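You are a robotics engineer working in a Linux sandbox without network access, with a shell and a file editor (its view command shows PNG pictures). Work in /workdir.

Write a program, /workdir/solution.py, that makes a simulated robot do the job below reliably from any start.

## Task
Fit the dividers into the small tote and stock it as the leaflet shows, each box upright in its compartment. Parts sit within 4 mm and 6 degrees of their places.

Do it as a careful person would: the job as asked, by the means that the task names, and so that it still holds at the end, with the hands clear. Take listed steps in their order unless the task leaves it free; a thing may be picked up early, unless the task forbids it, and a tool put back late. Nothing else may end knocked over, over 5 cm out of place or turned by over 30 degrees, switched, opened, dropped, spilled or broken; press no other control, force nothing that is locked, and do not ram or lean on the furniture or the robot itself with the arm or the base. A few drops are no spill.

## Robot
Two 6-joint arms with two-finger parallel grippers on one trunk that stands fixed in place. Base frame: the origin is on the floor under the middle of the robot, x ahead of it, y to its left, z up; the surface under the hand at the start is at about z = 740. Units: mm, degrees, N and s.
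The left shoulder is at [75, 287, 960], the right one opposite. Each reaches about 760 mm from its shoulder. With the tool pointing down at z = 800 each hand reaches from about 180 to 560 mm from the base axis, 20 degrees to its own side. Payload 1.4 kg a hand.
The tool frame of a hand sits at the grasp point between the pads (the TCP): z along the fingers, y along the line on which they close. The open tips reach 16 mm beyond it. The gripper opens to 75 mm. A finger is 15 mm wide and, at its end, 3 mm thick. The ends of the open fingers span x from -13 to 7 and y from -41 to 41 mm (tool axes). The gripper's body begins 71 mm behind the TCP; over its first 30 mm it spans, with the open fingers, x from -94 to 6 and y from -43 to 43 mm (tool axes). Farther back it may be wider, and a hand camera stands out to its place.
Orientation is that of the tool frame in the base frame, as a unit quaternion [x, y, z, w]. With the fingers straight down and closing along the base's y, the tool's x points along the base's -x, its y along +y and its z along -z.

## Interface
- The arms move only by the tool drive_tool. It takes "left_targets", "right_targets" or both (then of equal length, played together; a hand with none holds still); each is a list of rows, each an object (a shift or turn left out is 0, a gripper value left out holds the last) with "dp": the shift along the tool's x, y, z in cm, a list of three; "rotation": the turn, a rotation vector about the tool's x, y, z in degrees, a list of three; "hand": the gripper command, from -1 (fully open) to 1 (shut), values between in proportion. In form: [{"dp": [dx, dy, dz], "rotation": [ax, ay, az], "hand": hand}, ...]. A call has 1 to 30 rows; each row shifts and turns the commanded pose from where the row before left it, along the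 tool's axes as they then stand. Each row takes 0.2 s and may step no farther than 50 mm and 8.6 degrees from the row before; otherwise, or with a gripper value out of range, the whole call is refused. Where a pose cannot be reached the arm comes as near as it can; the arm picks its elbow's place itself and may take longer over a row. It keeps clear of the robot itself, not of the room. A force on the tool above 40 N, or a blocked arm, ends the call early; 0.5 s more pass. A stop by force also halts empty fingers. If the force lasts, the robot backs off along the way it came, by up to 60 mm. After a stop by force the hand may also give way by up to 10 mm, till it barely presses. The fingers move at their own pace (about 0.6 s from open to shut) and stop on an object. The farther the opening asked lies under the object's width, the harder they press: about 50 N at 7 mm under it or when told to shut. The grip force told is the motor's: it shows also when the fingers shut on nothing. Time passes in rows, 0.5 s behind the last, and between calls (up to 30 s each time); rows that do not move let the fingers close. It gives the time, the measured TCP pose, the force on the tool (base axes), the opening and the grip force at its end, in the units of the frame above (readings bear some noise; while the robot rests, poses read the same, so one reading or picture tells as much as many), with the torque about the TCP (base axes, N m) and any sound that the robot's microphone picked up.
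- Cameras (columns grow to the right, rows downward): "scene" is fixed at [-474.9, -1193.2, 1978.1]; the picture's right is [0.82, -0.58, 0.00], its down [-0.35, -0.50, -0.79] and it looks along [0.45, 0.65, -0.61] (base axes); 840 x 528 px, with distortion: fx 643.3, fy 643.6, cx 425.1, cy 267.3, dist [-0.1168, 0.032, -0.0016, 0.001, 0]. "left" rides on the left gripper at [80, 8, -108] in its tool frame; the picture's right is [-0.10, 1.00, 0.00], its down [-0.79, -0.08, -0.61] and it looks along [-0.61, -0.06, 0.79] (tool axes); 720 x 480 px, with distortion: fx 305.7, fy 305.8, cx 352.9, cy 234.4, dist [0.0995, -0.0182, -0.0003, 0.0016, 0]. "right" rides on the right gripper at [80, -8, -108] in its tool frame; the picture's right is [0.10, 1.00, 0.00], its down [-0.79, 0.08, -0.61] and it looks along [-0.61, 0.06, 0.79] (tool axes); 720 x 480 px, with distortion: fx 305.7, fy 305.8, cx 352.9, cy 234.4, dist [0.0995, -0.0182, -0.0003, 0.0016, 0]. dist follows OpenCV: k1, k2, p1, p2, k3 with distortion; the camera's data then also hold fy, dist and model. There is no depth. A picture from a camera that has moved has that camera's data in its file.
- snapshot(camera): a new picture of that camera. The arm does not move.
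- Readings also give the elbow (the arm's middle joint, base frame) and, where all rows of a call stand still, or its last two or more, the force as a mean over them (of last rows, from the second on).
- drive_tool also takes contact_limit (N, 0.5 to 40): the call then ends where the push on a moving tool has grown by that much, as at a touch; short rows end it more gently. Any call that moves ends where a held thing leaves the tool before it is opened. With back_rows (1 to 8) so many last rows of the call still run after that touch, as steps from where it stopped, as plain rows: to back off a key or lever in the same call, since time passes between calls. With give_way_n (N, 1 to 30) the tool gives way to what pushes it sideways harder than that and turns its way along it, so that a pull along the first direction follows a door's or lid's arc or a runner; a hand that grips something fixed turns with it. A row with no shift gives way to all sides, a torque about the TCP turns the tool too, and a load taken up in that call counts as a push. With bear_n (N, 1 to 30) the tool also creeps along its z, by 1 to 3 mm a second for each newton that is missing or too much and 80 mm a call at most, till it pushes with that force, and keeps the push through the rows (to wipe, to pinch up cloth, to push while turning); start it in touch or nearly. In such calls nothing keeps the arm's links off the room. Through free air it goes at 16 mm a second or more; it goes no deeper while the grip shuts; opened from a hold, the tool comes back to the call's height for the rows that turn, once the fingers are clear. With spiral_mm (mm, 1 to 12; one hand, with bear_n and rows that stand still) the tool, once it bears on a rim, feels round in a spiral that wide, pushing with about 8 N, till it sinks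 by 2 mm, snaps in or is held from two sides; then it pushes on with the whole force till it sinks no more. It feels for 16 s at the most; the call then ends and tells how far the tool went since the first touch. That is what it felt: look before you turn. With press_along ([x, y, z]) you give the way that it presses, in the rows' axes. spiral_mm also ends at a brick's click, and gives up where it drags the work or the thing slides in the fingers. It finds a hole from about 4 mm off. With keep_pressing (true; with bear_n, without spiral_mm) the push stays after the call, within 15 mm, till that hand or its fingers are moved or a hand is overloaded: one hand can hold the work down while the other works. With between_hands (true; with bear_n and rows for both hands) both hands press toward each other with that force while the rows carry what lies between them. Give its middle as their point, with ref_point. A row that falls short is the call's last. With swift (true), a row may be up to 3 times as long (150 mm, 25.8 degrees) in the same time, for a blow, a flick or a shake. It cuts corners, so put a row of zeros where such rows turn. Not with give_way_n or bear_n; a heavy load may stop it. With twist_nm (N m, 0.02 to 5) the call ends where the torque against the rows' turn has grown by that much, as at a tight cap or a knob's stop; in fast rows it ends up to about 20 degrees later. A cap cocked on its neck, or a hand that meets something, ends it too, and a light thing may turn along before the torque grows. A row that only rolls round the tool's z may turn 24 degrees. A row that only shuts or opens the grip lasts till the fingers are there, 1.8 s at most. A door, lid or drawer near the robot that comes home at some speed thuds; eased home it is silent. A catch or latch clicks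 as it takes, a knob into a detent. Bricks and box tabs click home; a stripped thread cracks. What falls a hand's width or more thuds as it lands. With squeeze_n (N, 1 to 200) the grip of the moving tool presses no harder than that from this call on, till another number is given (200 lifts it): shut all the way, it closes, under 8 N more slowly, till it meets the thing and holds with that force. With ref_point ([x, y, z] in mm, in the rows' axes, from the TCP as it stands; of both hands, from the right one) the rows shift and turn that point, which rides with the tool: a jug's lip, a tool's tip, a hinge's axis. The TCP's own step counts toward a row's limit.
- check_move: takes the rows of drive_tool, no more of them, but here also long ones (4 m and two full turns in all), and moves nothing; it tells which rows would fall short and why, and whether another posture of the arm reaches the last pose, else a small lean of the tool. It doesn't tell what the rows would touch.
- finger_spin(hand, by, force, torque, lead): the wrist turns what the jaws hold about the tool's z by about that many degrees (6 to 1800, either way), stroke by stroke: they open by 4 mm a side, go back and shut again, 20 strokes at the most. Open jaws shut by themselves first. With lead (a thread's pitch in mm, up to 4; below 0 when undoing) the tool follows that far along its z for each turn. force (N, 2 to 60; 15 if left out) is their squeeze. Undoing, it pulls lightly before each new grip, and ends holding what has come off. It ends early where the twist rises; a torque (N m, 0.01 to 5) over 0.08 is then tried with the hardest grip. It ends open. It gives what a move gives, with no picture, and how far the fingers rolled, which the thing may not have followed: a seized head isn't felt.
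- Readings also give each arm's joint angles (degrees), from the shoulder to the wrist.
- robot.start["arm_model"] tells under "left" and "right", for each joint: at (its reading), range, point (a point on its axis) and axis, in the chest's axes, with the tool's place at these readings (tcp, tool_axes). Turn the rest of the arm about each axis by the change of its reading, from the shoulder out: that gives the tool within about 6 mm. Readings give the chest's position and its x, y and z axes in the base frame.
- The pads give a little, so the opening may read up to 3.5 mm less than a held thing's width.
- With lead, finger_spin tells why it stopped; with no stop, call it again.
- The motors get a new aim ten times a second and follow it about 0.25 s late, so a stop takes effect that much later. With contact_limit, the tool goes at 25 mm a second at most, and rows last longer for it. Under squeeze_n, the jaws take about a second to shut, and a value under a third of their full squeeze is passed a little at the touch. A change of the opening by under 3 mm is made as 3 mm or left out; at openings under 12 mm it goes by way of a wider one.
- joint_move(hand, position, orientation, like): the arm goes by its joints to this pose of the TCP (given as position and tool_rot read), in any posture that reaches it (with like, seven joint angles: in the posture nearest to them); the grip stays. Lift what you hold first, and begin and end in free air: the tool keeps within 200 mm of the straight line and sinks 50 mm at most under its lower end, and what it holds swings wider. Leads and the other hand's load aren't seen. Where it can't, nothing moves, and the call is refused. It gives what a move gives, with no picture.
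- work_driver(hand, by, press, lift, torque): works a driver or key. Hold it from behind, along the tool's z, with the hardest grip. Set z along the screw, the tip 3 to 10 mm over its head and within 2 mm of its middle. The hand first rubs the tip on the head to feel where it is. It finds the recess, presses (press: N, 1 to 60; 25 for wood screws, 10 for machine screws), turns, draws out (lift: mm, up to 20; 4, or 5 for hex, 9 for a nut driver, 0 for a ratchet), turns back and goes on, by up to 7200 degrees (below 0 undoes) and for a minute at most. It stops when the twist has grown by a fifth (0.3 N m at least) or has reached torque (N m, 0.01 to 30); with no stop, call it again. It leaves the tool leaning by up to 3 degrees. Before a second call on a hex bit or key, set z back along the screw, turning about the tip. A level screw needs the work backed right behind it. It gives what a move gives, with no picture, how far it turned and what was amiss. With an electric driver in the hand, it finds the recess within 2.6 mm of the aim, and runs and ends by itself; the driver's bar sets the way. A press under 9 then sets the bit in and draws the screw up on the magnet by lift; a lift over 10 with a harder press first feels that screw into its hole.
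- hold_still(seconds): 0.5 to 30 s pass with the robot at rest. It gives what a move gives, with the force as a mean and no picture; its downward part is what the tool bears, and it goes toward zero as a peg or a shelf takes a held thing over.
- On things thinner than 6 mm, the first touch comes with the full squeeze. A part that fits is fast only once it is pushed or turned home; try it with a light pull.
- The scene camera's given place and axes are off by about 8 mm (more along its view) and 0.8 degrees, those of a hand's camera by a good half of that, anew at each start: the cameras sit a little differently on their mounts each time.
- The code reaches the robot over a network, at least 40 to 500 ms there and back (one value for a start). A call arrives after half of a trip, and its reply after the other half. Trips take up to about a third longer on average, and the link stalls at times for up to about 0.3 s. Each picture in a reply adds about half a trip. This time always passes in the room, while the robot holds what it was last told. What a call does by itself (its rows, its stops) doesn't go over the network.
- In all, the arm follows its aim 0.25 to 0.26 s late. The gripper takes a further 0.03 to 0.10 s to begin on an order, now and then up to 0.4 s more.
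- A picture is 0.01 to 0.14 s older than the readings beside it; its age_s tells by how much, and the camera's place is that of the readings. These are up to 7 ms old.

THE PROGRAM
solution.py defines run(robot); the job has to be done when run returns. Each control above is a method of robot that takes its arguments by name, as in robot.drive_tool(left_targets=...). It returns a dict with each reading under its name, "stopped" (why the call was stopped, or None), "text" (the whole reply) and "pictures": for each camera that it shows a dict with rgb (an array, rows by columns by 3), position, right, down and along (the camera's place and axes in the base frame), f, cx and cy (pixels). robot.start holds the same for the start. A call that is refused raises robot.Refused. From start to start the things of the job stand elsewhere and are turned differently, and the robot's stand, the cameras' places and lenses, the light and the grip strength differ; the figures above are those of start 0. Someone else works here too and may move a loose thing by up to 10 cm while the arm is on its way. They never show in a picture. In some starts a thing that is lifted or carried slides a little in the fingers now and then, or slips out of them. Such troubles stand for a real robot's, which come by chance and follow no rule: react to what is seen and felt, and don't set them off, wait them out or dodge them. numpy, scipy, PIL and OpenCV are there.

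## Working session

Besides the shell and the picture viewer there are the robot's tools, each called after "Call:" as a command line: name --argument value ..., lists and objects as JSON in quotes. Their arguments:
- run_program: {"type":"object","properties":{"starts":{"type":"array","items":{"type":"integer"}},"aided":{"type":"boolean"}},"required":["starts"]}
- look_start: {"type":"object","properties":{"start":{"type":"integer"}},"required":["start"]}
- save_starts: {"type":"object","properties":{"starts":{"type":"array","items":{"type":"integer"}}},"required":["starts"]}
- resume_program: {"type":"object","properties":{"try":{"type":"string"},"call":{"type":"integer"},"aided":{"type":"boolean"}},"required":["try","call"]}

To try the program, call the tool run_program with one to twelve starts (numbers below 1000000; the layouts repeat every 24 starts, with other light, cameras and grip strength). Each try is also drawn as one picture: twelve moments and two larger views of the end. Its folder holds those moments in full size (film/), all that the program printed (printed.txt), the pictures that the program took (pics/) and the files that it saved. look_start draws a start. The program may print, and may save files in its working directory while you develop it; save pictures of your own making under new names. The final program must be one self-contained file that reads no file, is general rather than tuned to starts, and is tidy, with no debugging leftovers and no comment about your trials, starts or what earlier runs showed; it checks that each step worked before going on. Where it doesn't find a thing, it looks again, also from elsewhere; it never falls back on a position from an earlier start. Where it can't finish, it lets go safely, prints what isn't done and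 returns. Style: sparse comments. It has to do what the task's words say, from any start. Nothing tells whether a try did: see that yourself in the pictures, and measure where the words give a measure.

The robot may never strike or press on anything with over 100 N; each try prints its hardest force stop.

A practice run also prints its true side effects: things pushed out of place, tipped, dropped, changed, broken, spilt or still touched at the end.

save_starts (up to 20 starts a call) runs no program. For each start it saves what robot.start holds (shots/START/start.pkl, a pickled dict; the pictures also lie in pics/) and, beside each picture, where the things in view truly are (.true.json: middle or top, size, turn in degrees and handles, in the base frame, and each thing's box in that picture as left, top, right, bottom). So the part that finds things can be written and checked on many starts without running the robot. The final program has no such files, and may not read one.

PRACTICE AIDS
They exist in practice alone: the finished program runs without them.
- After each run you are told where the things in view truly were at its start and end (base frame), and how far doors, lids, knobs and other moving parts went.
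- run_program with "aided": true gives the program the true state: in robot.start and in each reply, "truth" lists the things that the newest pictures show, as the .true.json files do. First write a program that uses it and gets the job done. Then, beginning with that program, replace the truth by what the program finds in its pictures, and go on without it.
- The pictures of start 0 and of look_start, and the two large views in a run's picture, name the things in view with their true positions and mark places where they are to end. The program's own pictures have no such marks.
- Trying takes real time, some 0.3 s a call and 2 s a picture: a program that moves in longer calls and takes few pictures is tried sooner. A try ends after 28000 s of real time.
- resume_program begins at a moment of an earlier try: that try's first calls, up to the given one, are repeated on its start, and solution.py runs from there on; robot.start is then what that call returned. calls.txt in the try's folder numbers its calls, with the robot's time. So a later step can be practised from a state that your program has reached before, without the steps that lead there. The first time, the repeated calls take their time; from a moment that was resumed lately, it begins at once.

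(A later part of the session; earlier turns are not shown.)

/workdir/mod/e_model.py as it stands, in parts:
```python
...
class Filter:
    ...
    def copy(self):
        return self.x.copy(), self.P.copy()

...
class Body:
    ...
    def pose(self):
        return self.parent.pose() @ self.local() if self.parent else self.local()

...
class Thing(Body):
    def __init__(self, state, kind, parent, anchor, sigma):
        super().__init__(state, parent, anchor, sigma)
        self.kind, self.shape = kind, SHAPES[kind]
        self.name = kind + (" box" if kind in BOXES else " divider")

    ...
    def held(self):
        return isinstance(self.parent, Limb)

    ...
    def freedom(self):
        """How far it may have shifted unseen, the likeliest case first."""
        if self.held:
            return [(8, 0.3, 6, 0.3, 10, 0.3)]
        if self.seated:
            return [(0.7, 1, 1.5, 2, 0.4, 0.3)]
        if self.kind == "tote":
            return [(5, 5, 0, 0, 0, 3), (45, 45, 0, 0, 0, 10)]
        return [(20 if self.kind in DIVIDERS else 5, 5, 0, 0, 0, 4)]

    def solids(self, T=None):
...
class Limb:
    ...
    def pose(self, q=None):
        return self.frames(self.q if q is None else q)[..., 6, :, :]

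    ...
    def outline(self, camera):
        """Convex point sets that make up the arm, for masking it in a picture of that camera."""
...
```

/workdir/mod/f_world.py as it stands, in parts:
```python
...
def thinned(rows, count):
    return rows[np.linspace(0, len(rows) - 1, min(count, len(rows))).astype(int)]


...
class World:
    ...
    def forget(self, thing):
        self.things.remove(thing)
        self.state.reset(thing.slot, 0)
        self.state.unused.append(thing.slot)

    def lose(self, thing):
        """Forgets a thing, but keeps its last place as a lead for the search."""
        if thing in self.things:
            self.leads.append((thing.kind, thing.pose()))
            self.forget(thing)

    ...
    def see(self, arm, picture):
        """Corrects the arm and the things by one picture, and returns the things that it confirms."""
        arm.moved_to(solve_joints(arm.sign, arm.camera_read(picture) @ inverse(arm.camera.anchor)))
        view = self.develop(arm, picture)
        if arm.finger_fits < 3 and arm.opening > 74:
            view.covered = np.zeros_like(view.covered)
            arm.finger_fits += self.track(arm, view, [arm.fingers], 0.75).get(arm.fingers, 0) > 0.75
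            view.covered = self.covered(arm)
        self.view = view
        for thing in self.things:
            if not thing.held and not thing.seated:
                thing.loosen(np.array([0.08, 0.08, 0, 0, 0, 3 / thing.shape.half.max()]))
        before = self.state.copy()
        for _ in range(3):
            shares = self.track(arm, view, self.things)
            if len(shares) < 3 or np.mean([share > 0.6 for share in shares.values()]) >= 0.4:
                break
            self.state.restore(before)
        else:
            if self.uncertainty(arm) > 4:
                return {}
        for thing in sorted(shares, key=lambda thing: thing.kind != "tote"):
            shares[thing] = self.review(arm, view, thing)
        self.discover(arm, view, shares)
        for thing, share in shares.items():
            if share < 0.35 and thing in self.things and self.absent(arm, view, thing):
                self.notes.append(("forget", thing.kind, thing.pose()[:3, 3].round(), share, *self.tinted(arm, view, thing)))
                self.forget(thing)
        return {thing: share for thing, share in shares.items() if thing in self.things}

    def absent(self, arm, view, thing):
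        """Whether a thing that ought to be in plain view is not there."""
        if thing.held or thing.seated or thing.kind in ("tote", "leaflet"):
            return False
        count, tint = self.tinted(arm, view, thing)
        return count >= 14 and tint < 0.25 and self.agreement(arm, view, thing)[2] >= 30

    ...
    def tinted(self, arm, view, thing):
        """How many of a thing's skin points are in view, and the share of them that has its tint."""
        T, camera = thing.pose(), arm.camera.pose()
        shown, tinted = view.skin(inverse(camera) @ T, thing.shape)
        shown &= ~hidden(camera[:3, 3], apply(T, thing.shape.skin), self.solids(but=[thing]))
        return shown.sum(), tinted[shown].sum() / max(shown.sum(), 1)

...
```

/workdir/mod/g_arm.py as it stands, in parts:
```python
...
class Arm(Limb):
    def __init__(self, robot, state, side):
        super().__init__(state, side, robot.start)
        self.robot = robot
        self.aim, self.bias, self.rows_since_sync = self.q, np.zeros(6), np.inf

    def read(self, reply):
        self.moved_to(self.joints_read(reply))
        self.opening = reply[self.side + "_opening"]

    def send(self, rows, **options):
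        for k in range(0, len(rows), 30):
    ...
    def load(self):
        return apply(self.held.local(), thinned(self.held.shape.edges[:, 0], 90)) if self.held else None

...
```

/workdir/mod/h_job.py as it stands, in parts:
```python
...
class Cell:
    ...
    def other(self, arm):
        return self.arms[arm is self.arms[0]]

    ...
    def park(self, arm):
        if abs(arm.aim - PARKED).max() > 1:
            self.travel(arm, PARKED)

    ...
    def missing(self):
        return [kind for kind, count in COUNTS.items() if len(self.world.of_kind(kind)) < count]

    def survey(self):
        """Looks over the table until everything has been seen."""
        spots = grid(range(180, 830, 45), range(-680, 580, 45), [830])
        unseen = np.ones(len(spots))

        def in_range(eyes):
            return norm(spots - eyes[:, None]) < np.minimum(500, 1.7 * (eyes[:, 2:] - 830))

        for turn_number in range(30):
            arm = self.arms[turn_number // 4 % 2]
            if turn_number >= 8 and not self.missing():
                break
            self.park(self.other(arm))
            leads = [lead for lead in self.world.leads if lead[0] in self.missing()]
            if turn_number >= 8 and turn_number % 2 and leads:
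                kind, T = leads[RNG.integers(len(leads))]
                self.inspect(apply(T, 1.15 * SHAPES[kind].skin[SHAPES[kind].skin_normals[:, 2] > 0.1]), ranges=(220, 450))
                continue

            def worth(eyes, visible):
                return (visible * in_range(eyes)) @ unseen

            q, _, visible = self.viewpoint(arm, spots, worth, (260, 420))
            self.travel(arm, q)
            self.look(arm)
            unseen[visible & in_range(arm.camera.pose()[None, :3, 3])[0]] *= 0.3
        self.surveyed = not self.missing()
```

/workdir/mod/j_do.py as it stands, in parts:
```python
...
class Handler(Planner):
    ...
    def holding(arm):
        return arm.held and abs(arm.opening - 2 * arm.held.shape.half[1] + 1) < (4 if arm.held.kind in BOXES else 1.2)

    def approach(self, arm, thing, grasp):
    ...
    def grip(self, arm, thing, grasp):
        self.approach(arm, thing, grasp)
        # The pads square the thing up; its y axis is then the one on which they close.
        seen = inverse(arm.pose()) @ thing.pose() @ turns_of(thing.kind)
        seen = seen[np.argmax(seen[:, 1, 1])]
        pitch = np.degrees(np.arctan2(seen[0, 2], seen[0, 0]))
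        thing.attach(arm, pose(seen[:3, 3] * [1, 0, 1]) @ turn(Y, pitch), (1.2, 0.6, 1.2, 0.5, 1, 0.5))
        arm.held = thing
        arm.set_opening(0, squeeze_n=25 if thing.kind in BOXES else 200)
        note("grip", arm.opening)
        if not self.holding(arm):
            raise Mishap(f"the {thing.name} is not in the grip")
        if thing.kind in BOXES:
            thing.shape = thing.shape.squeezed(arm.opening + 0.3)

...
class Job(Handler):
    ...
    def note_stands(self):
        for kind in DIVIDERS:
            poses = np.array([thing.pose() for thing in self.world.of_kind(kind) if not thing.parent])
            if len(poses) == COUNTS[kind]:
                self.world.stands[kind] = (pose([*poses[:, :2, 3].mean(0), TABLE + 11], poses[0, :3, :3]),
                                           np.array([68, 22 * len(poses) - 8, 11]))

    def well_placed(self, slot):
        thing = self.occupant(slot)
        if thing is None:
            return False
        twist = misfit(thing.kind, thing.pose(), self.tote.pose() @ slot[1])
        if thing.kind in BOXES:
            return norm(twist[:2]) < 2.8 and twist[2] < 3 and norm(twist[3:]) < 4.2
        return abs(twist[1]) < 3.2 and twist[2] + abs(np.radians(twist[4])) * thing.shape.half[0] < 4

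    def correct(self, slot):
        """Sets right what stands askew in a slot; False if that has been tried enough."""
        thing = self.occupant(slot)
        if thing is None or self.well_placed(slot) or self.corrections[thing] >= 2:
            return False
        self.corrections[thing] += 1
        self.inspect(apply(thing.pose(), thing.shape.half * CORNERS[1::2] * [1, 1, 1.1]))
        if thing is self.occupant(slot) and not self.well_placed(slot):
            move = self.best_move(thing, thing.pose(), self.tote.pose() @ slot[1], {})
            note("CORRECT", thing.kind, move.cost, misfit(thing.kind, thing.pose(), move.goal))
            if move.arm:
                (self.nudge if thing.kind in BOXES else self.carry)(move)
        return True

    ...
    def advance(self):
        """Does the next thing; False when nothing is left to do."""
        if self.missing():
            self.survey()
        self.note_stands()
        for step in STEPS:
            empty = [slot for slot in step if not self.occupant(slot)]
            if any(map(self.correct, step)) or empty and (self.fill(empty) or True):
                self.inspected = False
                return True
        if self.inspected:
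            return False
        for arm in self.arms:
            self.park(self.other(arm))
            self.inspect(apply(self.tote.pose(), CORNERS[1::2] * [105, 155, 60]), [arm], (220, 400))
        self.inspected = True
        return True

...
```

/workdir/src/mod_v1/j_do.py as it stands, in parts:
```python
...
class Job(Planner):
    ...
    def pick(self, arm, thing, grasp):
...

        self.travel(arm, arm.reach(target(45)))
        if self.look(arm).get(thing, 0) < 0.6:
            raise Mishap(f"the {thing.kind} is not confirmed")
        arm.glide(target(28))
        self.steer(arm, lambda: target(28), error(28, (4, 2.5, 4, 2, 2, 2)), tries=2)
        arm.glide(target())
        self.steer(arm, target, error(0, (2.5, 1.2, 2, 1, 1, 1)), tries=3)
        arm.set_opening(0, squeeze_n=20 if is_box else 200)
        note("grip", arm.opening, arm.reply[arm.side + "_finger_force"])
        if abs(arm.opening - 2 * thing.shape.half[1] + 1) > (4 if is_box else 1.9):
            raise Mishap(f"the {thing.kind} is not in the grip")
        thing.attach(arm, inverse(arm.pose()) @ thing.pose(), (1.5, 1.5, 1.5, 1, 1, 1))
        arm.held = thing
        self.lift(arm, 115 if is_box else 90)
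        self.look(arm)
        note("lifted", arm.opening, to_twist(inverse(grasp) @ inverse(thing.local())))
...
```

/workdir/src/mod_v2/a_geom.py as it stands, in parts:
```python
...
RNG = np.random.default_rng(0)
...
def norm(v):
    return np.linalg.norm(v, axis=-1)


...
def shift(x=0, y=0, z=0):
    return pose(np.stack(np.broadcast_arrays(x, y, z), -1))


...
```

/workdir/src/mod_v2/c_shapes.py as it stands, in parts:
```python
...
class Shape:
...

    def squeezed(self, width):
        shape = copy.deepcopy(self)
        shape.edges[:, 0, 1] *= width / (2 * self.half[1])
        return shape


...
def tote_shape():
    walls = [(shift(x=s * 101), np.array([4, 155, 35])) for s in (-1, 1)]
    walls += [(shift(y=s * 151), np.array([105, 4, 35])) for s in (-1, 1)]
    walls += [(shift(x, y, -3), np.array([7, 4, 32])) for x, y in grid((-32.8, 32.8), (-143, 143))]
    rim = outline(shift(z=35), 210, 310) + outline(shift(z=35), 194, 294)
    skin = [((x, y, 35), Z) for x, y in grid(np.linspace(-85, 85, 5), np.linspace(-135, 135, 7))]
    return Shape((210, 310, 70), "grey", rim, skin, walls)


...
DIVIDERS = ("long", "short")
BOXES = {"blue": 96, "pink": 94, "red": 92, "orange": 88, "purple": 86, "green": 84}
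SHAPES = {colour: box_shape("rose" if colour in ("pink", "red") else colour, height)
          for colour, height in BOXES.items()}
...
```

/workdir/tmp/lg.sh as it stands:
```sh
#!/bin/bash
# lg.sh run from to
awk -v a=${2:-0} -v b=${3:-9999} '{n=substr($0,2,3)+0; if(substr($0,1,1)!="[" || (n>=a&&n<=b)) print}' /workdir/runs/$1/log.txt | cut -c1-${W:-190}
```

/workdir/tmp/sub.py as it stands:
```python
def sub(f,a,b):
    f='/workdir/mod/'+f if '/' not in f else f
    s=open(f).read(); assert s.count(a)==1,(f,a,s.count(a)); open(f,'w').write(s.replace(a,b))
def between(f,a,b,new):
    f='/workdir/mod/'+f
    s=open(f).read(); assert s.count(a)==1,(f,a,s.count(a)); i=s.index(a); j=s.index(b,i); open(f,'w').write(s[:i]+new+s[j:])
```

View /workdir/tmp/a.png

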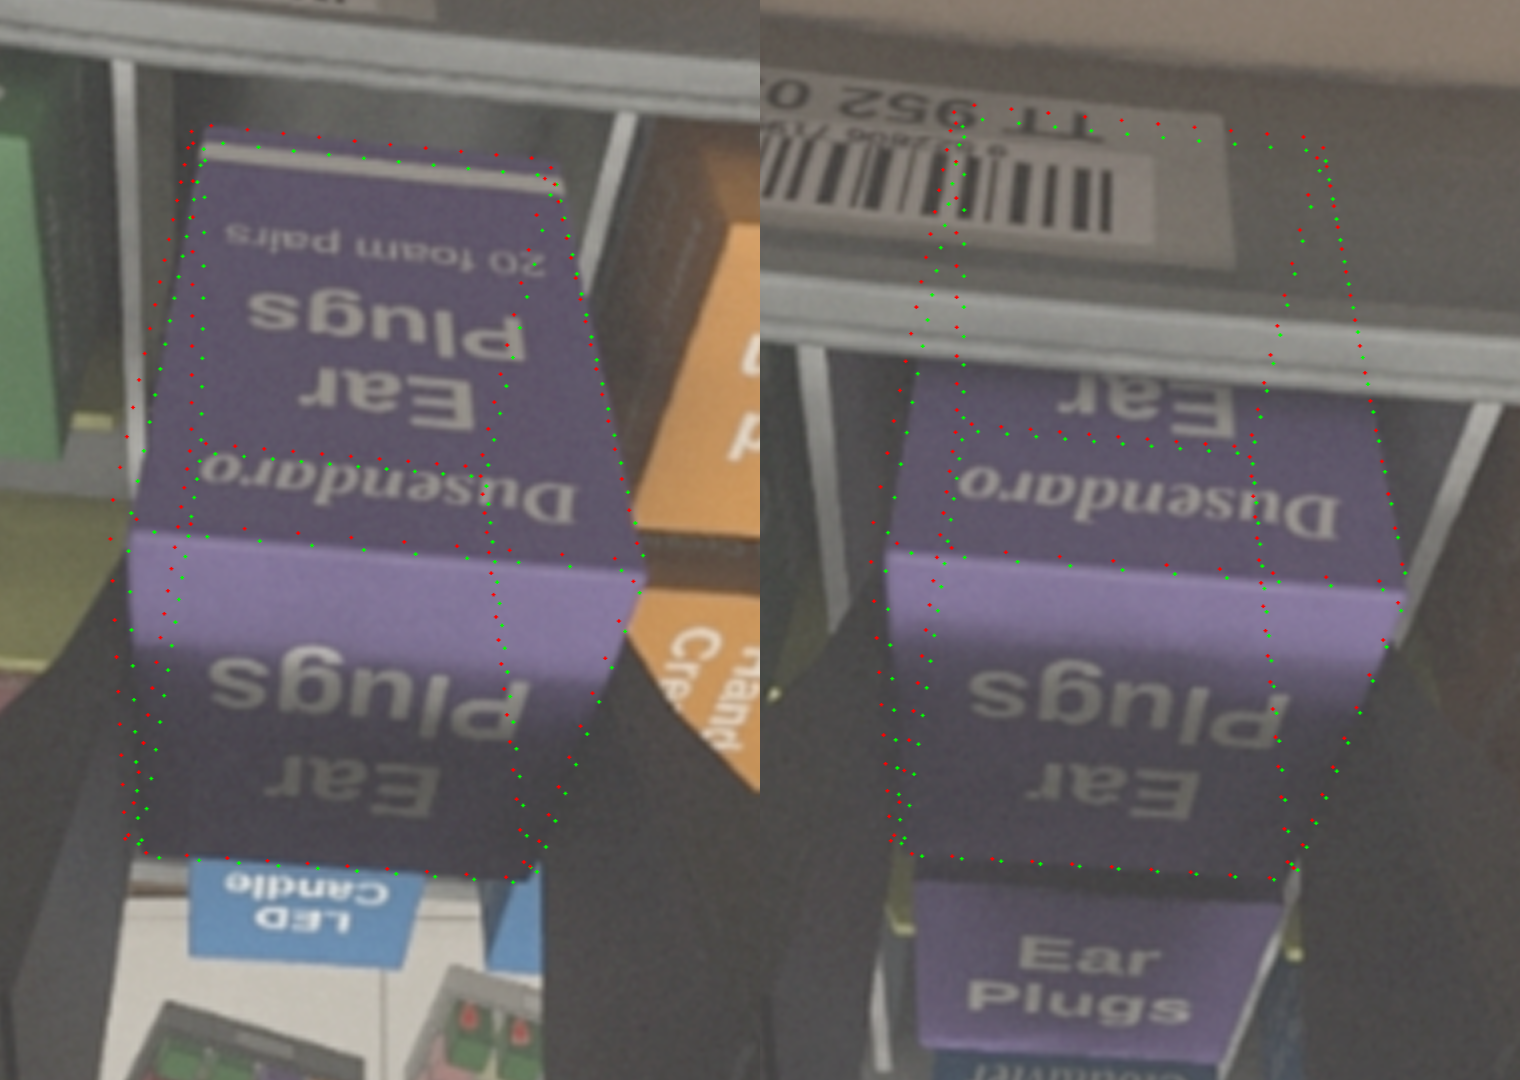

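```bash
cd /workdir && cp -r mod src/mod_v3 && python - <<'E'
exec(open('tmp/sub.py').read())
sub('c_shapes.py','''    def squeezed(self, width):
        shape = copy.deepcopy(self)
        shape.edges[:, 0, 1] *= width / (2 * self.half[1])
        return shape
''','''    def squeezed(self, opening):
        """A box in the fingers: narrower, and without the bottom edges, which a printed stripe mimics."""
        shape = copy.copy(self)
        shape.edges = self.edges[self.edges[:, 0, 2] > 0.5 - self.half[2]]
        shape.edges[:, 0, 1] *= max(opening + 0.3, 50.3) / (2 * self.half[1])
        return shape
''')
sub('c_shapes.py','rim = outline(shift(z=35), 210, 310) + outline(shift(z=35), 194, 294)','rim = outline(shift(z=34.4), 210, 310) + outline(shift(z=34.4), 194, 294)')
sub('j_do.py','thing.shape = thing.shape.squeezed(arm.opening + 0.3)','thing.shape = thing.shape.squeezed(arm.opening)')
sub('g_arm.py','thinned(self.held.shape.edges[:, 0], 90)','thinned(SHAPES[self.held.kind].edges[:, 0], 90)')
sub('g_arm.py','''        self.opening = reply[self.side + "_opening"]

''','''        self.opening, self.grip_force = reply[self.side + "_opening"], reply[self.side + "_finger_force"]

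''')
sub('g_arm.py','self.robot = robot\n','self.robot, self.grip_force = robot, 0\n')
sub('j_do.py','''        return arm.held and abs(arm.opening - 2 * arm.held.shape.half[1] + 1) < (4 if arm.held.kind in BOXES else 1.2)
''','''        return arm.held and arm.grip_force > 2 and (
            abs(arm.opening - 2 * arm.held.shape.half[1] + 1) < (4 if arm.held.kind in BOXES else 1.2))
''')
sub('j_do.py','squeeze_n=25 if','squeeze_n=20 if')
sub('e_model.py','return [(0.7, 1, 1.5, 2, 0.4, 0.3)]','return [(0.7, 0.5, 1.5, 0.6, 0.4, 0.15)]')
sub('e_model.py','''        return [(20 if self.kind in DIVIDERS else 5, 5, 0, 0, 0, 4)]
''','''        return [(20 if self.kind in DIVIDERS else 5, 5, 0, 0, 0, 4), (14, 12, 0, 0, 0, 8)]
''')
sub('e_model.py','''        self.name = kind''','''        self.misses = 0
        self.name = kind''')
sub('f_world.py','''            if share < 0.35 and thing in self.things and self.absent(arm, view, thing):
                self.notes.append(("forget", thing.kind, thing.pose()[:3, 3].round(), share, *self.tinted(arm, view, thing)))
                self.forget(thing)
''','''            if share > 0.6:
                thing.misses = 0
            elif share < 0.35 and thing in self.things and self.absent(arm, view, thing):
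                thing.misses += 1
                if thing.misses > 1:
                    self.notes.append(("forget", thing.kind, thing.pose()[:3, 3].round(), share, *self.tinted(arm, view, thing)))
                    self.lose(thing)
''')
sub('h_job.py','''            if turn_number >= 8 and not self.missing():
                break
            self.park(self.other(arm))
            leads = [lead for lead in self.world.leads if lead[0] in self.missing()]
            if turn_number >= 8 and turn_number % 2 and leads:
                kind, T = leads[RNG.integers(len(leads))]
''','''            searching = self.surveyed or turn_number >= 8
            if searching and not self.missing():
                break
            self.park(self.other(arm))
            leads = [lead for lead in self.world.leads if lead[0] in self.missing()]
            if searching and turn_number % 2 == 0 and leads:
                kind, T = leads[-1 - turn_number // 2 % len(leads)]
''')
sub('h_job.py','self.surveyed = not self.missing()','self.surveyed = True')
sub('j_do.py','return norm(twist[:2]) < 2.8 and','return norm(twist[:2]) < 2.5 and')
sub('j_do.py','self.corrections[thing] >= 2:','self.corrections[thing] >= 3:')
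sub('j_do.py','''            self.survey()
        self.note_stands()
''','''            self.survey()
            if self.missing():
                raise RuntimeError(f"missing {self.missing()}")
        self.note_stands()
''')
E
./build.sh
```

```text
1863 solution.py
```

Call:
run_program --starts '[2,3,4,9,11,19]' --aided true

```text
start 2: the program ran to its end; ended at 540 s after 311 calls; force stops 0; side effects: st short0 is still touched; picture: runs/015_start2/film.png
truly, at the start (base frame, mm): small tote middle [528.0, 96.0, 775.0], turned -95.0 degrees; long divider middle [298.0, 194.0, 776.0], turned -108.0 degrees; long divider middle [340.0, 180.0, 776.0], turned -108.0 degrees; short divider middle [488.0, 389.0, 776.0], turned -77.0 degrees; short divider middle [531.0, 399.0, 776.0], turned -77.0 degrees; short divider middle [573.0, 409.0, 776.0], turned -77.0 degrees; candle bulb box middle [471.0, -211.0, 788.0], turned -179.0 degrees; candle bulb box middle [378.0, 392.0, 788.0], turned 147.0 degrees; gauze box middle [696.0, -220.0, 787.0], turned 68.0 degrees; loose tea box middle [285.0, -128.0, 786.0], turned 155.0 degrees; hand cream box middle [590.0, -158.0, 784.0], turned -11.0 degrees; ear plug box middle [302.0, -242.0, 783.0], turned 121.0 degrees; loose tea box middle [394.0, 529.0, 786.0], turned -85.0 degrees; hand cream box middle [581.0, -363.0, 784.0], turned 54.0 degrees; ear plug box middle [308.0, -344.0, 783.0], turned 135.0 degrees; small battery box middle [391.0, -296.0, 782.0], turned 7.0 degrees
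truly, at the end (base frame, mm): small tote middle [527.0, 96.0, 775.0], turned -95.0 degrees; long divider middle [560.0, 93.0, 774.0], turned -95.0 degrees; long divider middle [495.0, 99.0, 774.0], turned -95.0 degrees; short divider middle [530.0, 18.0, 836.0], turned -5.0 degrees; short divider middle [531.0, 399.0, 776.0], turned -77.0 degrees; short divider middle [527.0, 95.0, 774.0], turned -5.0 degrees; candle bulb box middle [471.0, -211.0, 788.0], turned -179.0 degrees; candle bulb box middle [378.0, 392.0, 788.0], turned 147.0 degrees; gauze box middle [696.0, -220.0, 787.0], turned 68.0 degrees; loose tea box middle [285.0, -128.0, 786.0], turned 155.0 degrees; hand cream box middle [590.0, -158.0, 784.0], turned -11.0 degrees; ear plug box middle [302.0, -242.0, 783.0], turned 121.0 degrees; loose tea box middle [394.0, 529.0, 786.0], turned -85.0 degrees; hand cream box middle [581.0, -363.0, 784.0], turned 54.0 degrees; ear plug box middle [308.0, -344.0, 783.0], turned 135.0 degrees; small battery box middle [391.0, -296.0, 782.0], turned 7.0 degrees
the short divider does not go into its slots
Traceback (most recent call last):
  File "solution.py", line 1856, in run
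    _run(_Recorder(robot))
    ~~~~^^^^^^^^^^^^^^^^^^
  File "solution.py", line 1768, in run
    Job(robot).do()
    ~~~~~~~~~~~~~^^
  File "solution.py", line 1752, in do
    self.recover()
    ~~~~~~~~~~~~^^
  File "solution.py", line 1732, in recover
    raise RuntimeError("held")
RuntimeError: held

pictures 145 calls 311 sim 538.6 real 465

start 3: the program ran to its end; ended at 1234 s after 674 calls; force stops 0; side effects: none; picture: runs/015_start3/film.png
truly, at the start (base frame, mm): small tote middle [467.0, -51.0, 775.0], turned -77.0 degrees; long divider middle [230.0, -91.0, 776.0], turned -79.0 degrees; long divider middle [273.0, -83.0, 776.0], turned -79.0 degrees; short divider middle [410.0, 251.0, 776.0], turned -89.0 degrees; short divider middle [454.0, 252.0, 776.0], turned -89.0 degrees; short divider middle [498.0, 253.0, 776.0], turned -89.0 degrees; candle bulb box middle [250.0, -335.0, 788.0], turned 117.0 degrees; candle bulb box middle [564.0, 211.0, 788.0], turned -107.0 degrees; gauze box middle [453.0, -553.0, 787.0], turned -13.0 degrees; loose tea box middle [301.0, -436.0, 786.0], turned -158.0 degrees; hand cream box middle [566.0, -445.0, 784.0], turned 20.0 degrees; ear plug box middle [292.0, -584.0, 783.0], turned 127.0 degrees; loose tea box middle [290.0, 237.0, 786.0], turned 61.0 degrees; hand cream box middle [489.0, -282.0, 784.0], turned -55.0 degrees; ear plug box middle [221.0, -429.0, 783.0], turned -168.0 degrees; small battery box middle [429.0, -439.0, 782.0], turned 133.0 degrees
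truly, at the end (base frame, mm): small tote middle [466.0, -51.0, 775.0], turned -77.0 degrees; long divider middle [499.0, -45.0, 774.0], turned -78.0 degrees; long divider middle [434.0, -59.0, 774.0], turned -78.0 degrees; short divider middle [466.0, -51.0, 774.0], turned 12.0 degrees; short divider middle [450.0, 21.0, 774.0], turned 12.0 degrees; short divider middle [482.0, -125.0, 774.0], turned 12.0 degrees; candle bulb box middle [521.0, -1.0, 792.0], turned -168.0 degrees; candle bulb box middle [506.0, 70.0, 792.0], turned -78.0 degrees; gauze box middle [539.0, -74.0, 791.0], turned 102.0 degrees; loose tea box middle [553.0, -146.0, 790.0], turned -167.0 degrees; hand cream box middle [379.0, 44.0, 788.0], turned 12.0 degrees; ear plug box middle [394.0, -30.0, 787.0], turned -167.0 degrees; loose tea box middle [489.0, -160.0, 790.0], turned 13.0 degrees; hand cream box middle [443.0, 58.0, 788.0], turned 12.0 degrees; ear plug box middle [459.0, -15.0, 787.0], turned -168.0 degrees; small battery box middle [409.0, -102.0, 786.0], turned -168.0 degrees
1111111111111111
pictures 272 calls 674 sim 1233.8 real 799

start 4: the program ran to its end; ended at 519 s after 287 calls; force stops 0; side effects: st long0 is still touched; picture: runs/015_start4/film.png
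truly, at the start (base frame, mm): small tote middle [488.0, 36.0, 775.0], turned -81.0 degrees; long divider middle [245.0, 18.0, 776.0], turned -103.0 degrees; long divider middle [288.0, 8.0, 776.0], turned -103.0 degrees; short divider middle [371.0, 404.0, 776.0], turned -122.0 degrees; short divider middle [408.0, 381.0, 776.0], turned -122.0 degrees; short divider middle [445.0, 357.0, 776.0], turned -122.0 degrees; candle bulb box middle [565.0, -236.0, 788.0], turned -49.0 degrees; candle bulb box middle [283.0, 212.0, 788.0], turned -78.0 degrees; gauze box middle [402.0, -441.0, 787.0], turned -119.0 degrees; loose tea box middle [625.0, -347.0, 786.0], turned 84.0 degrees; hand cream box middle [291.0, -447.0, 784.0], turned 174.0 degrees; ear plug box middle [223.0, -296.0, 783.0], turned -162.0 degrees; loose tea box middle [610.0, 392.0, 786.0], turned 159.0 degrees; hand cream box middle [719.0, -222.0, 784.0], turned 112.0 degrees; ear plug box middle [348.0, -350.0, 783.0], turned -155.0 degrees; small battery box middle [429.0, -286.0, 782.0], turned -12.0 degrees
truly, at the end (base frame, mm): small tote middle [488.0, 36.0, 775.0], turned -81.0 degrees; long divider middle [457.0, 35.0, 840.0], turned -81.0 degrees; long divider middle [521.0, 40.0, 774.0], turned -81.0 degrees; short divider middle [371.0, 404.0, 776.0], turned -122.0 degrees; short divider middle [408.0, 381.0, 776.0], turned -122.0 degrees; short divider middle [445.0, 357.0, 776.0], turned -122.0 degrees; candle bulb box middle [565.0, -236.0, 788.0], turned -49.0 degrees; candle bulb box middle [283.0, 212.0, 788.0], turned -78.0 degrees; gauze box middle [402.0, -441.0, 787.0], turned -119.0 degrees; loose tea box middle [625.0, -347.0, 786.0], turned 84.0 degrees; hand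 cream box middle [291.0, -447.0, 784.0], turned 174.0 degrees; ear plug box middle [223.0, -296.0, 783.0], turned -162.0 degrees; loose tea box middle [610.0, 392.0, 786.0], turned 159.0 degrees; hand cream box middle [719.0, -222.0, 784.0], turned 112.0 degrees; ear plug box middle [348.0, -350.0, 783.0], turned -155.0 degrees; small battery box middle [429.0, -286.0, 782.0], turned -12.0 degrees
the long divider does not go into its slots
Traceback (most recent call last):
  File "solution.py", line 1856, in run
    _run(_Recorder(robot))
    ~~~~^^^^^^^^^^^^^^^^^^
  File "solution.py", line 1768, in run
    Job(robot).do()
    ~~~~~~~~~~~~~^^
  File "solution.py", line 1752, in do
    self.recover()
    ~~~~~~~~~~~~^^
  File "solution.py", line 1732, in recover
    raise RuntimeError("held")
RuntimeError: held

pictures 139 calls 287 sim 517.4 real 461

start 9: the program ran to its end; ended at 519 s after 296 calls; force stops 0; side effects: none; picture: runs/015_start9/film.png
truly, at the start (base frame, mm): small tote middle [496.0, -121.0, 775.0], turned -89.0 degrees; long divider middle [300.0, -51.0, 776.0], turned -89.0 degrees; long divider middle [344.0, -50.0, 776.0], turned -89.0 degrees; short divider middle [527.0, 206.0, 776.0], turned -82.0 degrees; short divider middle [571.0, 212.0, 776.0], turned -82.0 degrees; short divider middle [614.0, 218.0, 776.0], turned -82.0 degrees; candle bulb box middle [473.0, -489.0, 788.0], turned -141.0 degrees; candle bulb box middle [437.0, 221.0, 788.0], turned -126.0 degrees; gauze box middle [376.0, -369.0, 787.0], turned 31.0 degrees; loose tea box middle [638.0, -601.0, 786.0], turned 95.0 degrees; hand cream box middle [510.0, -575.0, 784.0], turned -10.0 degrees; ear plug box middle [597.0,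 -373.0, 783.0], turned 108.0 degrees; loose tea box middle [292.0, 238.0, 786.0], turned -149.0 degrees; hand cream box middle [285.0, -347.0, 784.0], turned -55.0 degrees; ear plug box middle [683.0, -529.0, 783.0], turned -95.0 degrees; small battery box middle [496.0, -362.0, 782.0], turned -84.0 degrees
truly, at the end (base frame, mm): small tote middle [496.0, -121.0, 775.0], turned -89.0 degrees; long divider middle [463.0, -121.0, 774.0], turned -89.0 degrees; long divider middle [529.0, -120.0, 774.0], turned -89.0 degrees; short divider middle [495.0, -46.0, 774.0], turned 1.0 degrees; short divider middle [497.0, -121.0, 774.0], turned 1.0 degrees; short divider middle [607.0, 239.0, 776.0], turned -64.0 degrees; candle bulb box middle [473.0, -489.0, 788.0], turned -141.0 degrees; candle bulb box middle [437.0, 221.0, 788.0], turned -126.0 degrees; gauze box middle [376.0, -369.0, 787.0], turned 31.0 degrees; loose tea box middle [638.0, -601.0, 786.0], turned 95.0 degrees; hand cream box middle [510.0, -575.0, 784.0], turned -10.0 degrees; ear plug box middle [597.0, -373.0, 783.0], turned 108.0 degrees; loose tea box middle [292.0, 238.0, 786.0], turned -149.0 degrees; hand cream box middle [285.0, -347.0, 784.0], turned -55.0 degrees; ear plug box middle [683.0, -529.0, 783.0], turned -95.0 degrees; small battery box middle [496.0, -362.0, 782.0], turned -84.0 degrees
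the long divider is not seen at its place
no way is found to fill the place of a short one
no way is found to fill the place of a short one
no way is found to fill the place of a short one
no way is found to fill the place of a short one
no way is found to fill the place of a short one
1101100000000000
pictures 138 calls 296 sim 518.9 real 414

start 11: the program ran to its end; ended at 1583 s after 825 calls; force stops 0; side effects: none; picture: runs/015_start11/film.png
truly, at the start (base frame, mm): small tote middle [515.0, -88.0, 775.0], turned -81.0 degrees; long divider middle [272.0, -15.0, 776.0], turned -89.0 degrees; long divider middle [316.0, -14.0, 776.0], turned -89.0 degrees; short divider middle [440.0, 244.0, 776.0], turned -98.0 degrees; short divider middle [484.0, 238.0, 776.0], turned -98.0 degrees; short divider middle [527.0, 232.0, 776.0], turned -98.0 degrees; candle bulb box middle [569.0, -582.0, 788.0], turned -27.0 degrees; candle bulb box middle [596.0, 266.0, 788.0], turned 92.0 degrees; gauze box middle [782.0, -327.0, 787.0], turned -71.0 degrees; loose tea box middle [448.0, -302.0, 786.0], turned 97.0 degrees; hand cream box middle [581.0, -311.0, 784.0], turned -40.0 degrees; ear plug box middle [362.0, -463.0, 783.0], turned 21.0 degrees; loose tea box middle [344.0, 242.0, 786.0], turned -86.0 degrees; hand cream box middle [318.0, -378.0, 784.0], turned -121.0 degrees; ear plug box middle [559.0, -413.0, 783.0], turned 16.0 degrees; small battery box middle [737.0, -438.0, 782.0], turned 16.0 degrees
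truly, at the end (base frame, mm): small tote middle [511.0, -89.0, 775.0], turned -81.0 degrees; long divider middle [543.0, -84.0, 774.0], turned 99.0 degrees; long divider middle [478.0, -94.0, 774.0], turned -81.0 degrees; short divider middle [522.0, -163.0, 774.0], turned -171.0 degrees; short divider middle [511.0, -90.0, 774.0], turned 9.0 degrees; short divider middle [499.0, -16.0, 774.0], turned -171.0 degrees; candle bulb box middle [570.0, -40.0, 792.0], turned 9.0 degrees; candle bulb box middle [559.0, 31.0, 792.0], turned 99.0 degrees; gauze box middle [581.0, -116.0, 791.0], turned -82.0 degrees; loose tea box middle [591.0, -189.0, 790.0], turned 99.0 degrees; hand cream box middle [428.0, 10.0, 788.0], turned 9.0 degrees; ear plug box middle [440.0, -62.0, 787.0], turned 9.0 degrees; loose tea box middle [527.0, -198.0, 790.0], turned -171.0 degrees; hand cream box middle [490.0, 14.0, 788.0], turned -172.0 degrees; ear plug box middle [503.0, -52.0, 787.0], turned 99.0 degrees; small battery box middle [450.0, -136.0, 786.0], turned 9.0 degrees
the short divider is not where it was
the pink box is not where it was
the blue box is not where it was
the blue box is not where it was
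1111111110111111
pictures 309 calls 825 sim 1582.5 real 994

start 19: the program ran to its end; ended at 1077 s after 498 calls; force stops 0; side effects: none; picture: runs/015_start19/film.png
truly, at the start (base frame, mm): small tote middle [508.0, 55.0, 775.0], turned -87.0 degrees; long divider middle [288.0, 99.0, 776.0], turned -101.0 degrees; long divider middle [331.0, 91.0, 776.0], turned -101.0 degrees; short divider middle [492.0, 343.0, 776.0], turned -94.0 degrees; short divider middle [536.0, 340.0, 776.0], turned -94.0 degrees; short divider middle [580.0, 338.0, 776.0], turned -94.0 degrees; candle bulb box middle [548.0, -413.0, 788.0], turned -133.0 degrees; candle bulb box middle [401.0, 440.0, 788.0], turned 57.0 degrees; gauze box middle [766.0, -335.0, 787.0], turned 40.0 degrees; loose tea box middle [444.0, -492.0, 786.0], turned 18.0 degrees; hand cream box middle [291.0, -263.0, 784.0], turned -1.0 degrees; ear plug box middle [500.0, -317.0, 783.0], turned 101.0 degrees; loose tea box middle [698.0, 345.0, 786.0], turned 51.0 degrees; hand cream box middle [550.0, -233.0, 784.0], turned 39.0 degrees; ear plug box middle [340.0, -142.0, 783.0], turned 107.0 degrees; small battery box middle [289.0, -480.0, 782.0], turned -46.0 degrees
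truly, at the end (base frame, mm): small tote middle [508.0, 55.0, 775.0], turned -87.0 degrees; long divider middle [540.0, 58.0, 774.0], turned -87.0 degrees; long divider middle [475.0, 54.0, 774.0], turned -87.0 degrees; short divider middle [512.0, -19.0, 774.0], turned 3.0 degrees; short divider middle [503.0, 130.0, 774.0], turned 3.0 degrees; short divider middle [507.0, 56.0, 774.0], turned -177.0 degrees; candle bulb box middle [571.0, 96.0, 792.0], turned -87.0 degrees; candle bulb box middle [569.0, 171.0, 792.0], turned 93.0 degrees; gauze box middle [766.0, -335.0, 787.0], turned 40.0 degrees; loose tea box middle [580.0, -50.0, 790.0], turned 4.0 degrees; hand cream box middle [291.0, -263.0, 784.0], turned -1.0 degrees; ear plug box middle [500.0, -317.0, 783.0], turned 101.0 degrees; loose tea box middle [698.0, 345.0, 786.0], turned 51.0 degrees; hand cream box middle [550.0, -233.0, 784.0], turned 39.0 degrees; ear plug box middle [340.0, -142.0, 783.0], turned 107.0 degrees; small battery box middle [289.0, -480.0, 782.0], turned -46.0 degrees
the long divider is not where it was
the blue box is not where it was
no way is found to fill the place of a pink one
no way is found to fill the place of a pink one
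no way is found to fill the place of a pink one
no way is found to fill the place of a pink one
1111111010000000
pictures 206 calls 498 sim 1077.3 real 719
```

```bash
cd /workdir; python tmp/fin.py 015_start3 015_start11 015_start19; W=150 tmp/lg.sh 015_start4 0 140 | grep -v "review\| see " | head -120
```

```text
015_start3 RETRY1 MISHAP0 CORRECT0 forget0 REFUSED0 SOUND0 
   lo 1,-2(-0.0,0.4) lo -0,-1(0.1,0.2) sh -1,-1(0.1,-0.9) sh -0,0(-0.1,-0.0) sh 1,-0(-0.1,-0.9) bl 0,-2(-0.0,-1.2) bl -1,-1(-1.2,0.5) pi 0,-2(1.0,-0.7) re -2,-1(-1.2,-0.6) or 2,-0(0.7,0.4) pu 1,-0(0.5,0.5) re -2,0(-1.2,0.7) or 2,1(1.5,0.3) pu 0,-0(-0.5,-0.7) gr -1,0(-1.2,-0.3) gr ?(0.5,-0.3)
015_start11 RETRY1 MISHAP4 CORRECT5 forget0 REFUSED0 SOUND0 
   lo -0,-0(-0.1,-0.1) lo -1,0(-0.0,-0.2) sh -1,-1(-0.5,-0.4) sh -0,-1(0.2,-0.9) sh -0,-0(-0.1,-0.7) bl 0,-0(0.7,0.0) bl 0,2(0.8,2.1) pi -1,-1(0.8,-0.2) re -2,0(-0.9,-0.5) or -5,-6(-3.8,-6.2) pu -2,1(-1.1,0.3) re -1,1(-0.0,0.3) or -1,-1(-0.2,-0.6) pu -0,1(0.1,-0.1) gr -2,0(-1.1,0.2) gr ?(-0.4,0.2)
015_start19 RETRY0 MISHAP6 CORRECT1 forget3 REFUSED0 SOUND0 
   lo -1,1(-0.2,-0.2) lo -0,1(-0.2,-0.5) sh 0,0(0.1,-1.2) sh -1,1(0.1,-0.9) sh -1,1(-0.2,-0.4) bl 1,1(2.2,-0.1) bl -2,2(0.2,-0.6) pi ?(?) re 1,3(0.5,0.7) or ?(?) pu ?(?) re ?(?) or ?(?) pu ?(?) gr ?(?) gr ?(?)
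[  1]         new purple [ 229. -295.] 1.0 1.0 111.0 1.0 0.65 0.16 True
[  1]         new green [ 388. -206.] 0.92 0.82 111.0 1.0 0.71 0.31 True
[  1]         new orange [ 288. -452.] 0.97 0.93 114.0 1.0 0.66 0.19 True
[  1]         new pink [ 402. -454.] 0.87 0.77 117.0 1.0 0.85 0.29 True
[  1]         new tote [512.  15.] 0.93 0.92 184.0 0.63 1.0 0.33 True
[  2]         new blue [ 568. -245.] 0.96 0.9 114.0 1.0 0.75 0.48 True
[  2]         new short [377. 395.] 0.94 0.83 163.0 1.0 1.0 0.66 True
[  2]         new short [450. 349.] 0.88 0.87 153.0 1.0 1.0 0.52 True
[  2]         new short [412. 373.] 0.9 0.89 154.0 1.0 1.0 0.69 True
[  3]         new purple [ 342. -354.] 0.99 0.98 111.0 1.0 0.6 0.24 True
[  3]         new green [ 424. -290.] 0.89 0.76 111.0 1.0 0.71 0.25 True
[  3]         new orange [ 716. -230.] 0.95 0.91 109.0 0.94 0.66 0.35 True
[  3]         new red [ 621. -355.] 0.93 0.87 92.0 1.0 0.93 0.34 True
[  3]         new leaflet [658.  51.] 0.98 0.98 116.0 0.46 0.9 0.32 True
[  5]         new red [613. 387.] 0.87 0.76 101.0 0.88 0.78 0.31 True
[  6]         new blue [283. 210.] 0.86 0.6 91.0 1.0 0.75 0.27 True
[  6]         new long [286.   6.] 0.98 0.85 202.0 1.0 1.0 0.46 True
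[  6]         new long [244.  17.] 0.96 0.86 202.0 1.0 1.0 0.51 True
[ 10] MOVE long left 1.75 [  24.     -0.     24.15 -177.27    0.     31.26] [285.09   6.79 776.  ] [518.36  38.49 774.04]
[ 13] steer 1.12 [-0.68  2.01  0.54 -0.17 -0.01  0.12]
[ 14] steer 0.9 [-0.57  1.62  0.79 -0.18 -0.15 -0.02]
[ 14] grip 2.3
[ 15] hold 2.3 [-22.73   0.25  24.65  -0.17 160.93  -0.02]
[ 16] hold 2.3 [-22.44   0.36  25.43  -0.18 161.57  -0.13]
[ 16] watch 0.33 [1 1 0 1 1 1 1 1 1 1]
[ 17] hold 2.3 [-22.69   0.32  23.1   -0.24 159.82  -0.1 ]
[ 19] steer 2.04 [ 3.37 -0.93  3.74  0.51  0.12 -0.39]
[ 21] steer 1.33 [-0.9   1.69 -0.22 -0.16 -0.17  0.12]
[ 23] steer 1.88 [-0.73  2.52  0.97 -0.25 -0.14  0.11]
[ 25] steer 1.7 [ 1.64  0.79  3.07  0.09  0.26 -0.14]
[ 27] steer 0.81 [ 0.3   0.79  0.57 -0.01  0.1  -0.17]
[ 27] ends (78, 7, -2) [ 0.16  0.39 -0.42  0.14  1.22 -0.95]
[ 29] steer 0.91 [-1.19  1.23 -1.67 -0.12 -0.01  0.24]
[ 29] ends (67, 7, -2) [-0.45  1.82  1.99 -0.44  0.86  2.02]
[ 31] steer 0.91 [-0.67  1.15  0.35 -0.06  0.03  0.09]
[ 31] ends (67, 7, 0.5) [-0.71  1.36  0.   -0.72  1.05 -0.16]
[ 33] steer 2.58 [-4.81  3.32 -6.26 -0.81 -0.94  0.15]
[ 35] steer 2.61 [-5.11  3.24 -6.22 -0.74 -0.97  0.17]
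[ 35] ends (56, 0, 0) [-3.54  3.77  5.54 -3.5   4.23 10.45]
[ 35] RETRY the long divider does not go into its slots
[ 36] hold 2.3 [-22.6    0.22  23.62  -0.42 160.72   0.  ]
[ 37] hold 2.3 [-22.34   0.3   24.1   -0.36 161.36  -0.08]
[ 37] watch 0.37 [1 1 0 1 1 1 1 1 1 1]
[ 38] hold 2.3 [-22.4    0.32  23.43  -0.48 159.81  -0.12]
[ 40] steer 2.54 [ 3.21  0.73  3.29  0.29  0.69 -0.4 ]
[ 42] steer 1.09 [ 0.69  0.44  2.35  0.22  0.1  -0.26]
[ 44] steer 1.16 [-0.41  1.33  0.56 -0.1  -0.04  0.17]
[ 46] steer 0.42 [-0.32  0.22 -0.85 -0.04 -0.04 -0.04]
[ 46] ends (78, 7, -2) [-0.    0.14  0.81  0.01  0.39  1.04]
[ 48] steer 1.03 [-1.85  1.45 -1.66 -0.32 -0.27  0.21]
[ 48] ends (67, 7, -2) [-1.31  1.99  1.69 -1.24  1.57  3.08]
[ 50] steer 1.23 [-2.09  0.41 -0.25 -0.03 -0.03  0.21]
[ 52] steer 0.56 [-0.62  0.67 -0.43  0.02  0.05  0.07]
[ 52] ends (67, 7, 0.5) [-0.34  0.84  0.75 -0.36  0.47  0.49]
[ 54] steer 2.09 [-2.08  3.75 -5.21 -0.89 -0.22  0.09]
[ 56] steer 2.0 [-2.62  3.66 -5.07 -0.9  -0.36  0.16]
[ 56] ends (56, 0, 0) [-0.95  4.13  4.91 -0.94  5.01  6.72]
[ 58] steer 6.83 [ -9.8    3.45 -23.25  -1.35  -0.71   0.32]
[ 58] ends (36, 0, 0) [-1.46  4.33 23.72 -1.44  5.23 27.31]
[ 58] RETRY the long divider does not go into its slots
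[ 59] hold 2.3 [-22.46   0.27  23.77  -0.42 159.63   0.02]
[ 60] hold 2.3 [-22.33   0.35  24.29  -0.37 159.93  -0.13]
[ 60] watch 0.38 [1 1 0 1 1 1 1 1 1 1]
[ 61] hold 2.3 [-22.59   0.35  23.47  -0.46 158.53  -0.17]
[ 63] steer 3.05 [ 3.12  1.34  4.2   0.35  0.84 -0.29]
[ 65] steer 1.54 [ 1.61  0.27  2.92  0.14  0.18 -0.14]
[ 67] steer 1.7 [-2.09  1.55 -3.42 -0.17 -0.09  0.01]
[ 69] steer 0.68 [ 0.51  0.73  0.63 -0.07  0.05 -0.07]
[ 69] ends (78, 7, -2) [ 0.25  0.57 -0.69  0.24  1.02 -0.93]
[ 71] steer 1.18 [-1.27  1.82 -0.72 -0.19 -0.24 -0.07]
[ 71] ends (67, 7, -2) [-1.08  1.69  0.69 -1.02  2.36  1.9 ]
[ 73] steer 0.81 [-0.64  0.79  1.4   0.14  0.09  0.18]
[ 73] ends (67, 7, 0.5) [-1.08  1.21 -0.82 -1.1   0.09 -1.25]
[ 75] steer 0.99 [-1.46  0.7  -2.99  0.02 -0.21 -0.18]
[ 75] ends (56, 0, 0) [-0.41  0.27  2.87 -0.41  1.09  3.95]
[ 77] steer 0.5 [-0.46  0.59 -0.16 -0.15 -0.18  0.06]
[ 77] ends (36, 0, 0) [-0.52  0.74 -0.06 -0.52  0.73  0.83]
[ 79] steer 0.3 [-1.15  0.49 -0.71 -0.28  0.    0.17]
[ 79] ends (12, 0, 0) [-0.78  0.91  1.1  -0.78  0.66  1.09]
[ 81] steer 0.62 [-1.25  0.9  -1.78 -0.02 -0.02  0.09]
[ 81] ends (-2, 0, 0) [-0.48  1.11  2.09 -0.48  0.73  2.16]
[ 81] home [-0.48  1.11  0.09 -0.48  0.73  0.16]
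[ 83] SEATED [-0.49  1.1  -0.63 -0.49  0.67 -0.6 ]
[ 83] MOVE long left 0.26 [   3.     -0.     23.81 -179.32    0.     15.69] [242.23  16.99 776.06] [453.61  29.17 774.28]
[ 86] steer 0.9 [ 0.54  1.63 -0.08 -0.3  -0.04 -0.18]
[ 86] grip 2.3
[ 87] hold 2.3 [ -3.15   0.14  24.63  -0.24 170.87   0.1 ]
[ 88] hold 2.3 [ -2.81   0.25  25.14  -0.28 171.63   0.02]
[ 88] watch 0.65 [1 1 1 1 1 1 1 1 1 1]
[ 89] hold 2.3 [ -1.47   0.21  23.26  -0.39 170.01   0.04]
[ 91] steer 1.32 [-0.57  1.57  2.1  -0.01 -0.18  0.15]
[ 93] steer 1.0 [ 0.61  1.15  2.05  0.01  0.1  -0.16]
[ 95] steer 0.81 [ 0.12  1.11  0.53 -0.1  -0.13  0.02]
[ 95] ends (78, 7, -2) [-0.13  1.21 -0.86 -0.09  1.2  -0.21]
[ 97] steer 1.29 [-1.21  1.88 -1.83 -0.38 -0.11 -0.08]
[ 97] ends (67, 7, -2) [-0.88  1.86  1.78 -0.85  2.59  2.35]
[ 99] steer 0.68 [ 0.42 -0.05  1.51  0.14  0.06  0.2 ]
[ 99] ends (67, 7, 0.5) [ 0.14  0.42 -1.43  0.12 -0.72 -1.71]
[101] steer 1.71 [-1.25  2.79 -5.06 -0.29 -0.63 -0.22]
[103] steer 1.63 [-1.32  2.58 -4.58 -0.49 -0.69 -0.22]
[103] ends (56, 0, 0) [-1.15  2.25  3.01 -1.13  3.76  6.53]
[105] steer 6.74 [  2.86   2.14 -11.5   -0.46  -5.99  -0.48]
[105] ends (36, 0, 0) [-2.66  1.35 -3.49 -1.06  3.74 26.96]
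[105] RETRY the long divider does not go into its slots
[106] hold 2.3 [ -1.53   0.1   23.12  -0.46 176.3    0.17]
[107] hold 2.3 [ -1.08   0.17  23.95  -0.38 177.24   0.1 ]
[107] watch 0.54 [1 1 1 1 1 1 1 1 1 1]
[108] hold 2.3 [ -2.87   0.07  21.5   -0.39 175.93   0.12]
[110] steer 1.35 [-0.34 -0.31  2.84  0.19  0.23  0.23]
[112] steer 6.05 [-7.    1.18  0.06 -0.22 -0.31 -0.06]
[114] steer 1.74 [ 0.98 -0.27  3.69  0.28  0.22  0.01]
[116] steer 2.06 [-0.19  2.37 -2.25 -0.33 -0.16  0.19]
[118] steer 1.65 [ 1.    2.11 -0.48 -0.35  0.05 -0.  ]
[118] ends (78, 7, -2) [1.12 2.35 0.49 1.1  2.48 0.23]
[120] steer 2.02 [-0.35  1.44 -4.1  -0.9   0.78  0.2 ]
[120] ends (67, 7, -2) [0.97 2.53 6.05 0.8  1.94 2.06]
[122] steer 2.4 [-3.2   1.47 -2.84 -0.42  1.1   0.28]
[124] steer 6.57 [ 3.86  0.47  3.81  0.43  4.56 -0.23]
[124] ends (67, 7, 0.5) [  7.03  -0.32   6.78   6.84   0.37 -16.43]
[124] RETRY the long divider does not go into its slots
```

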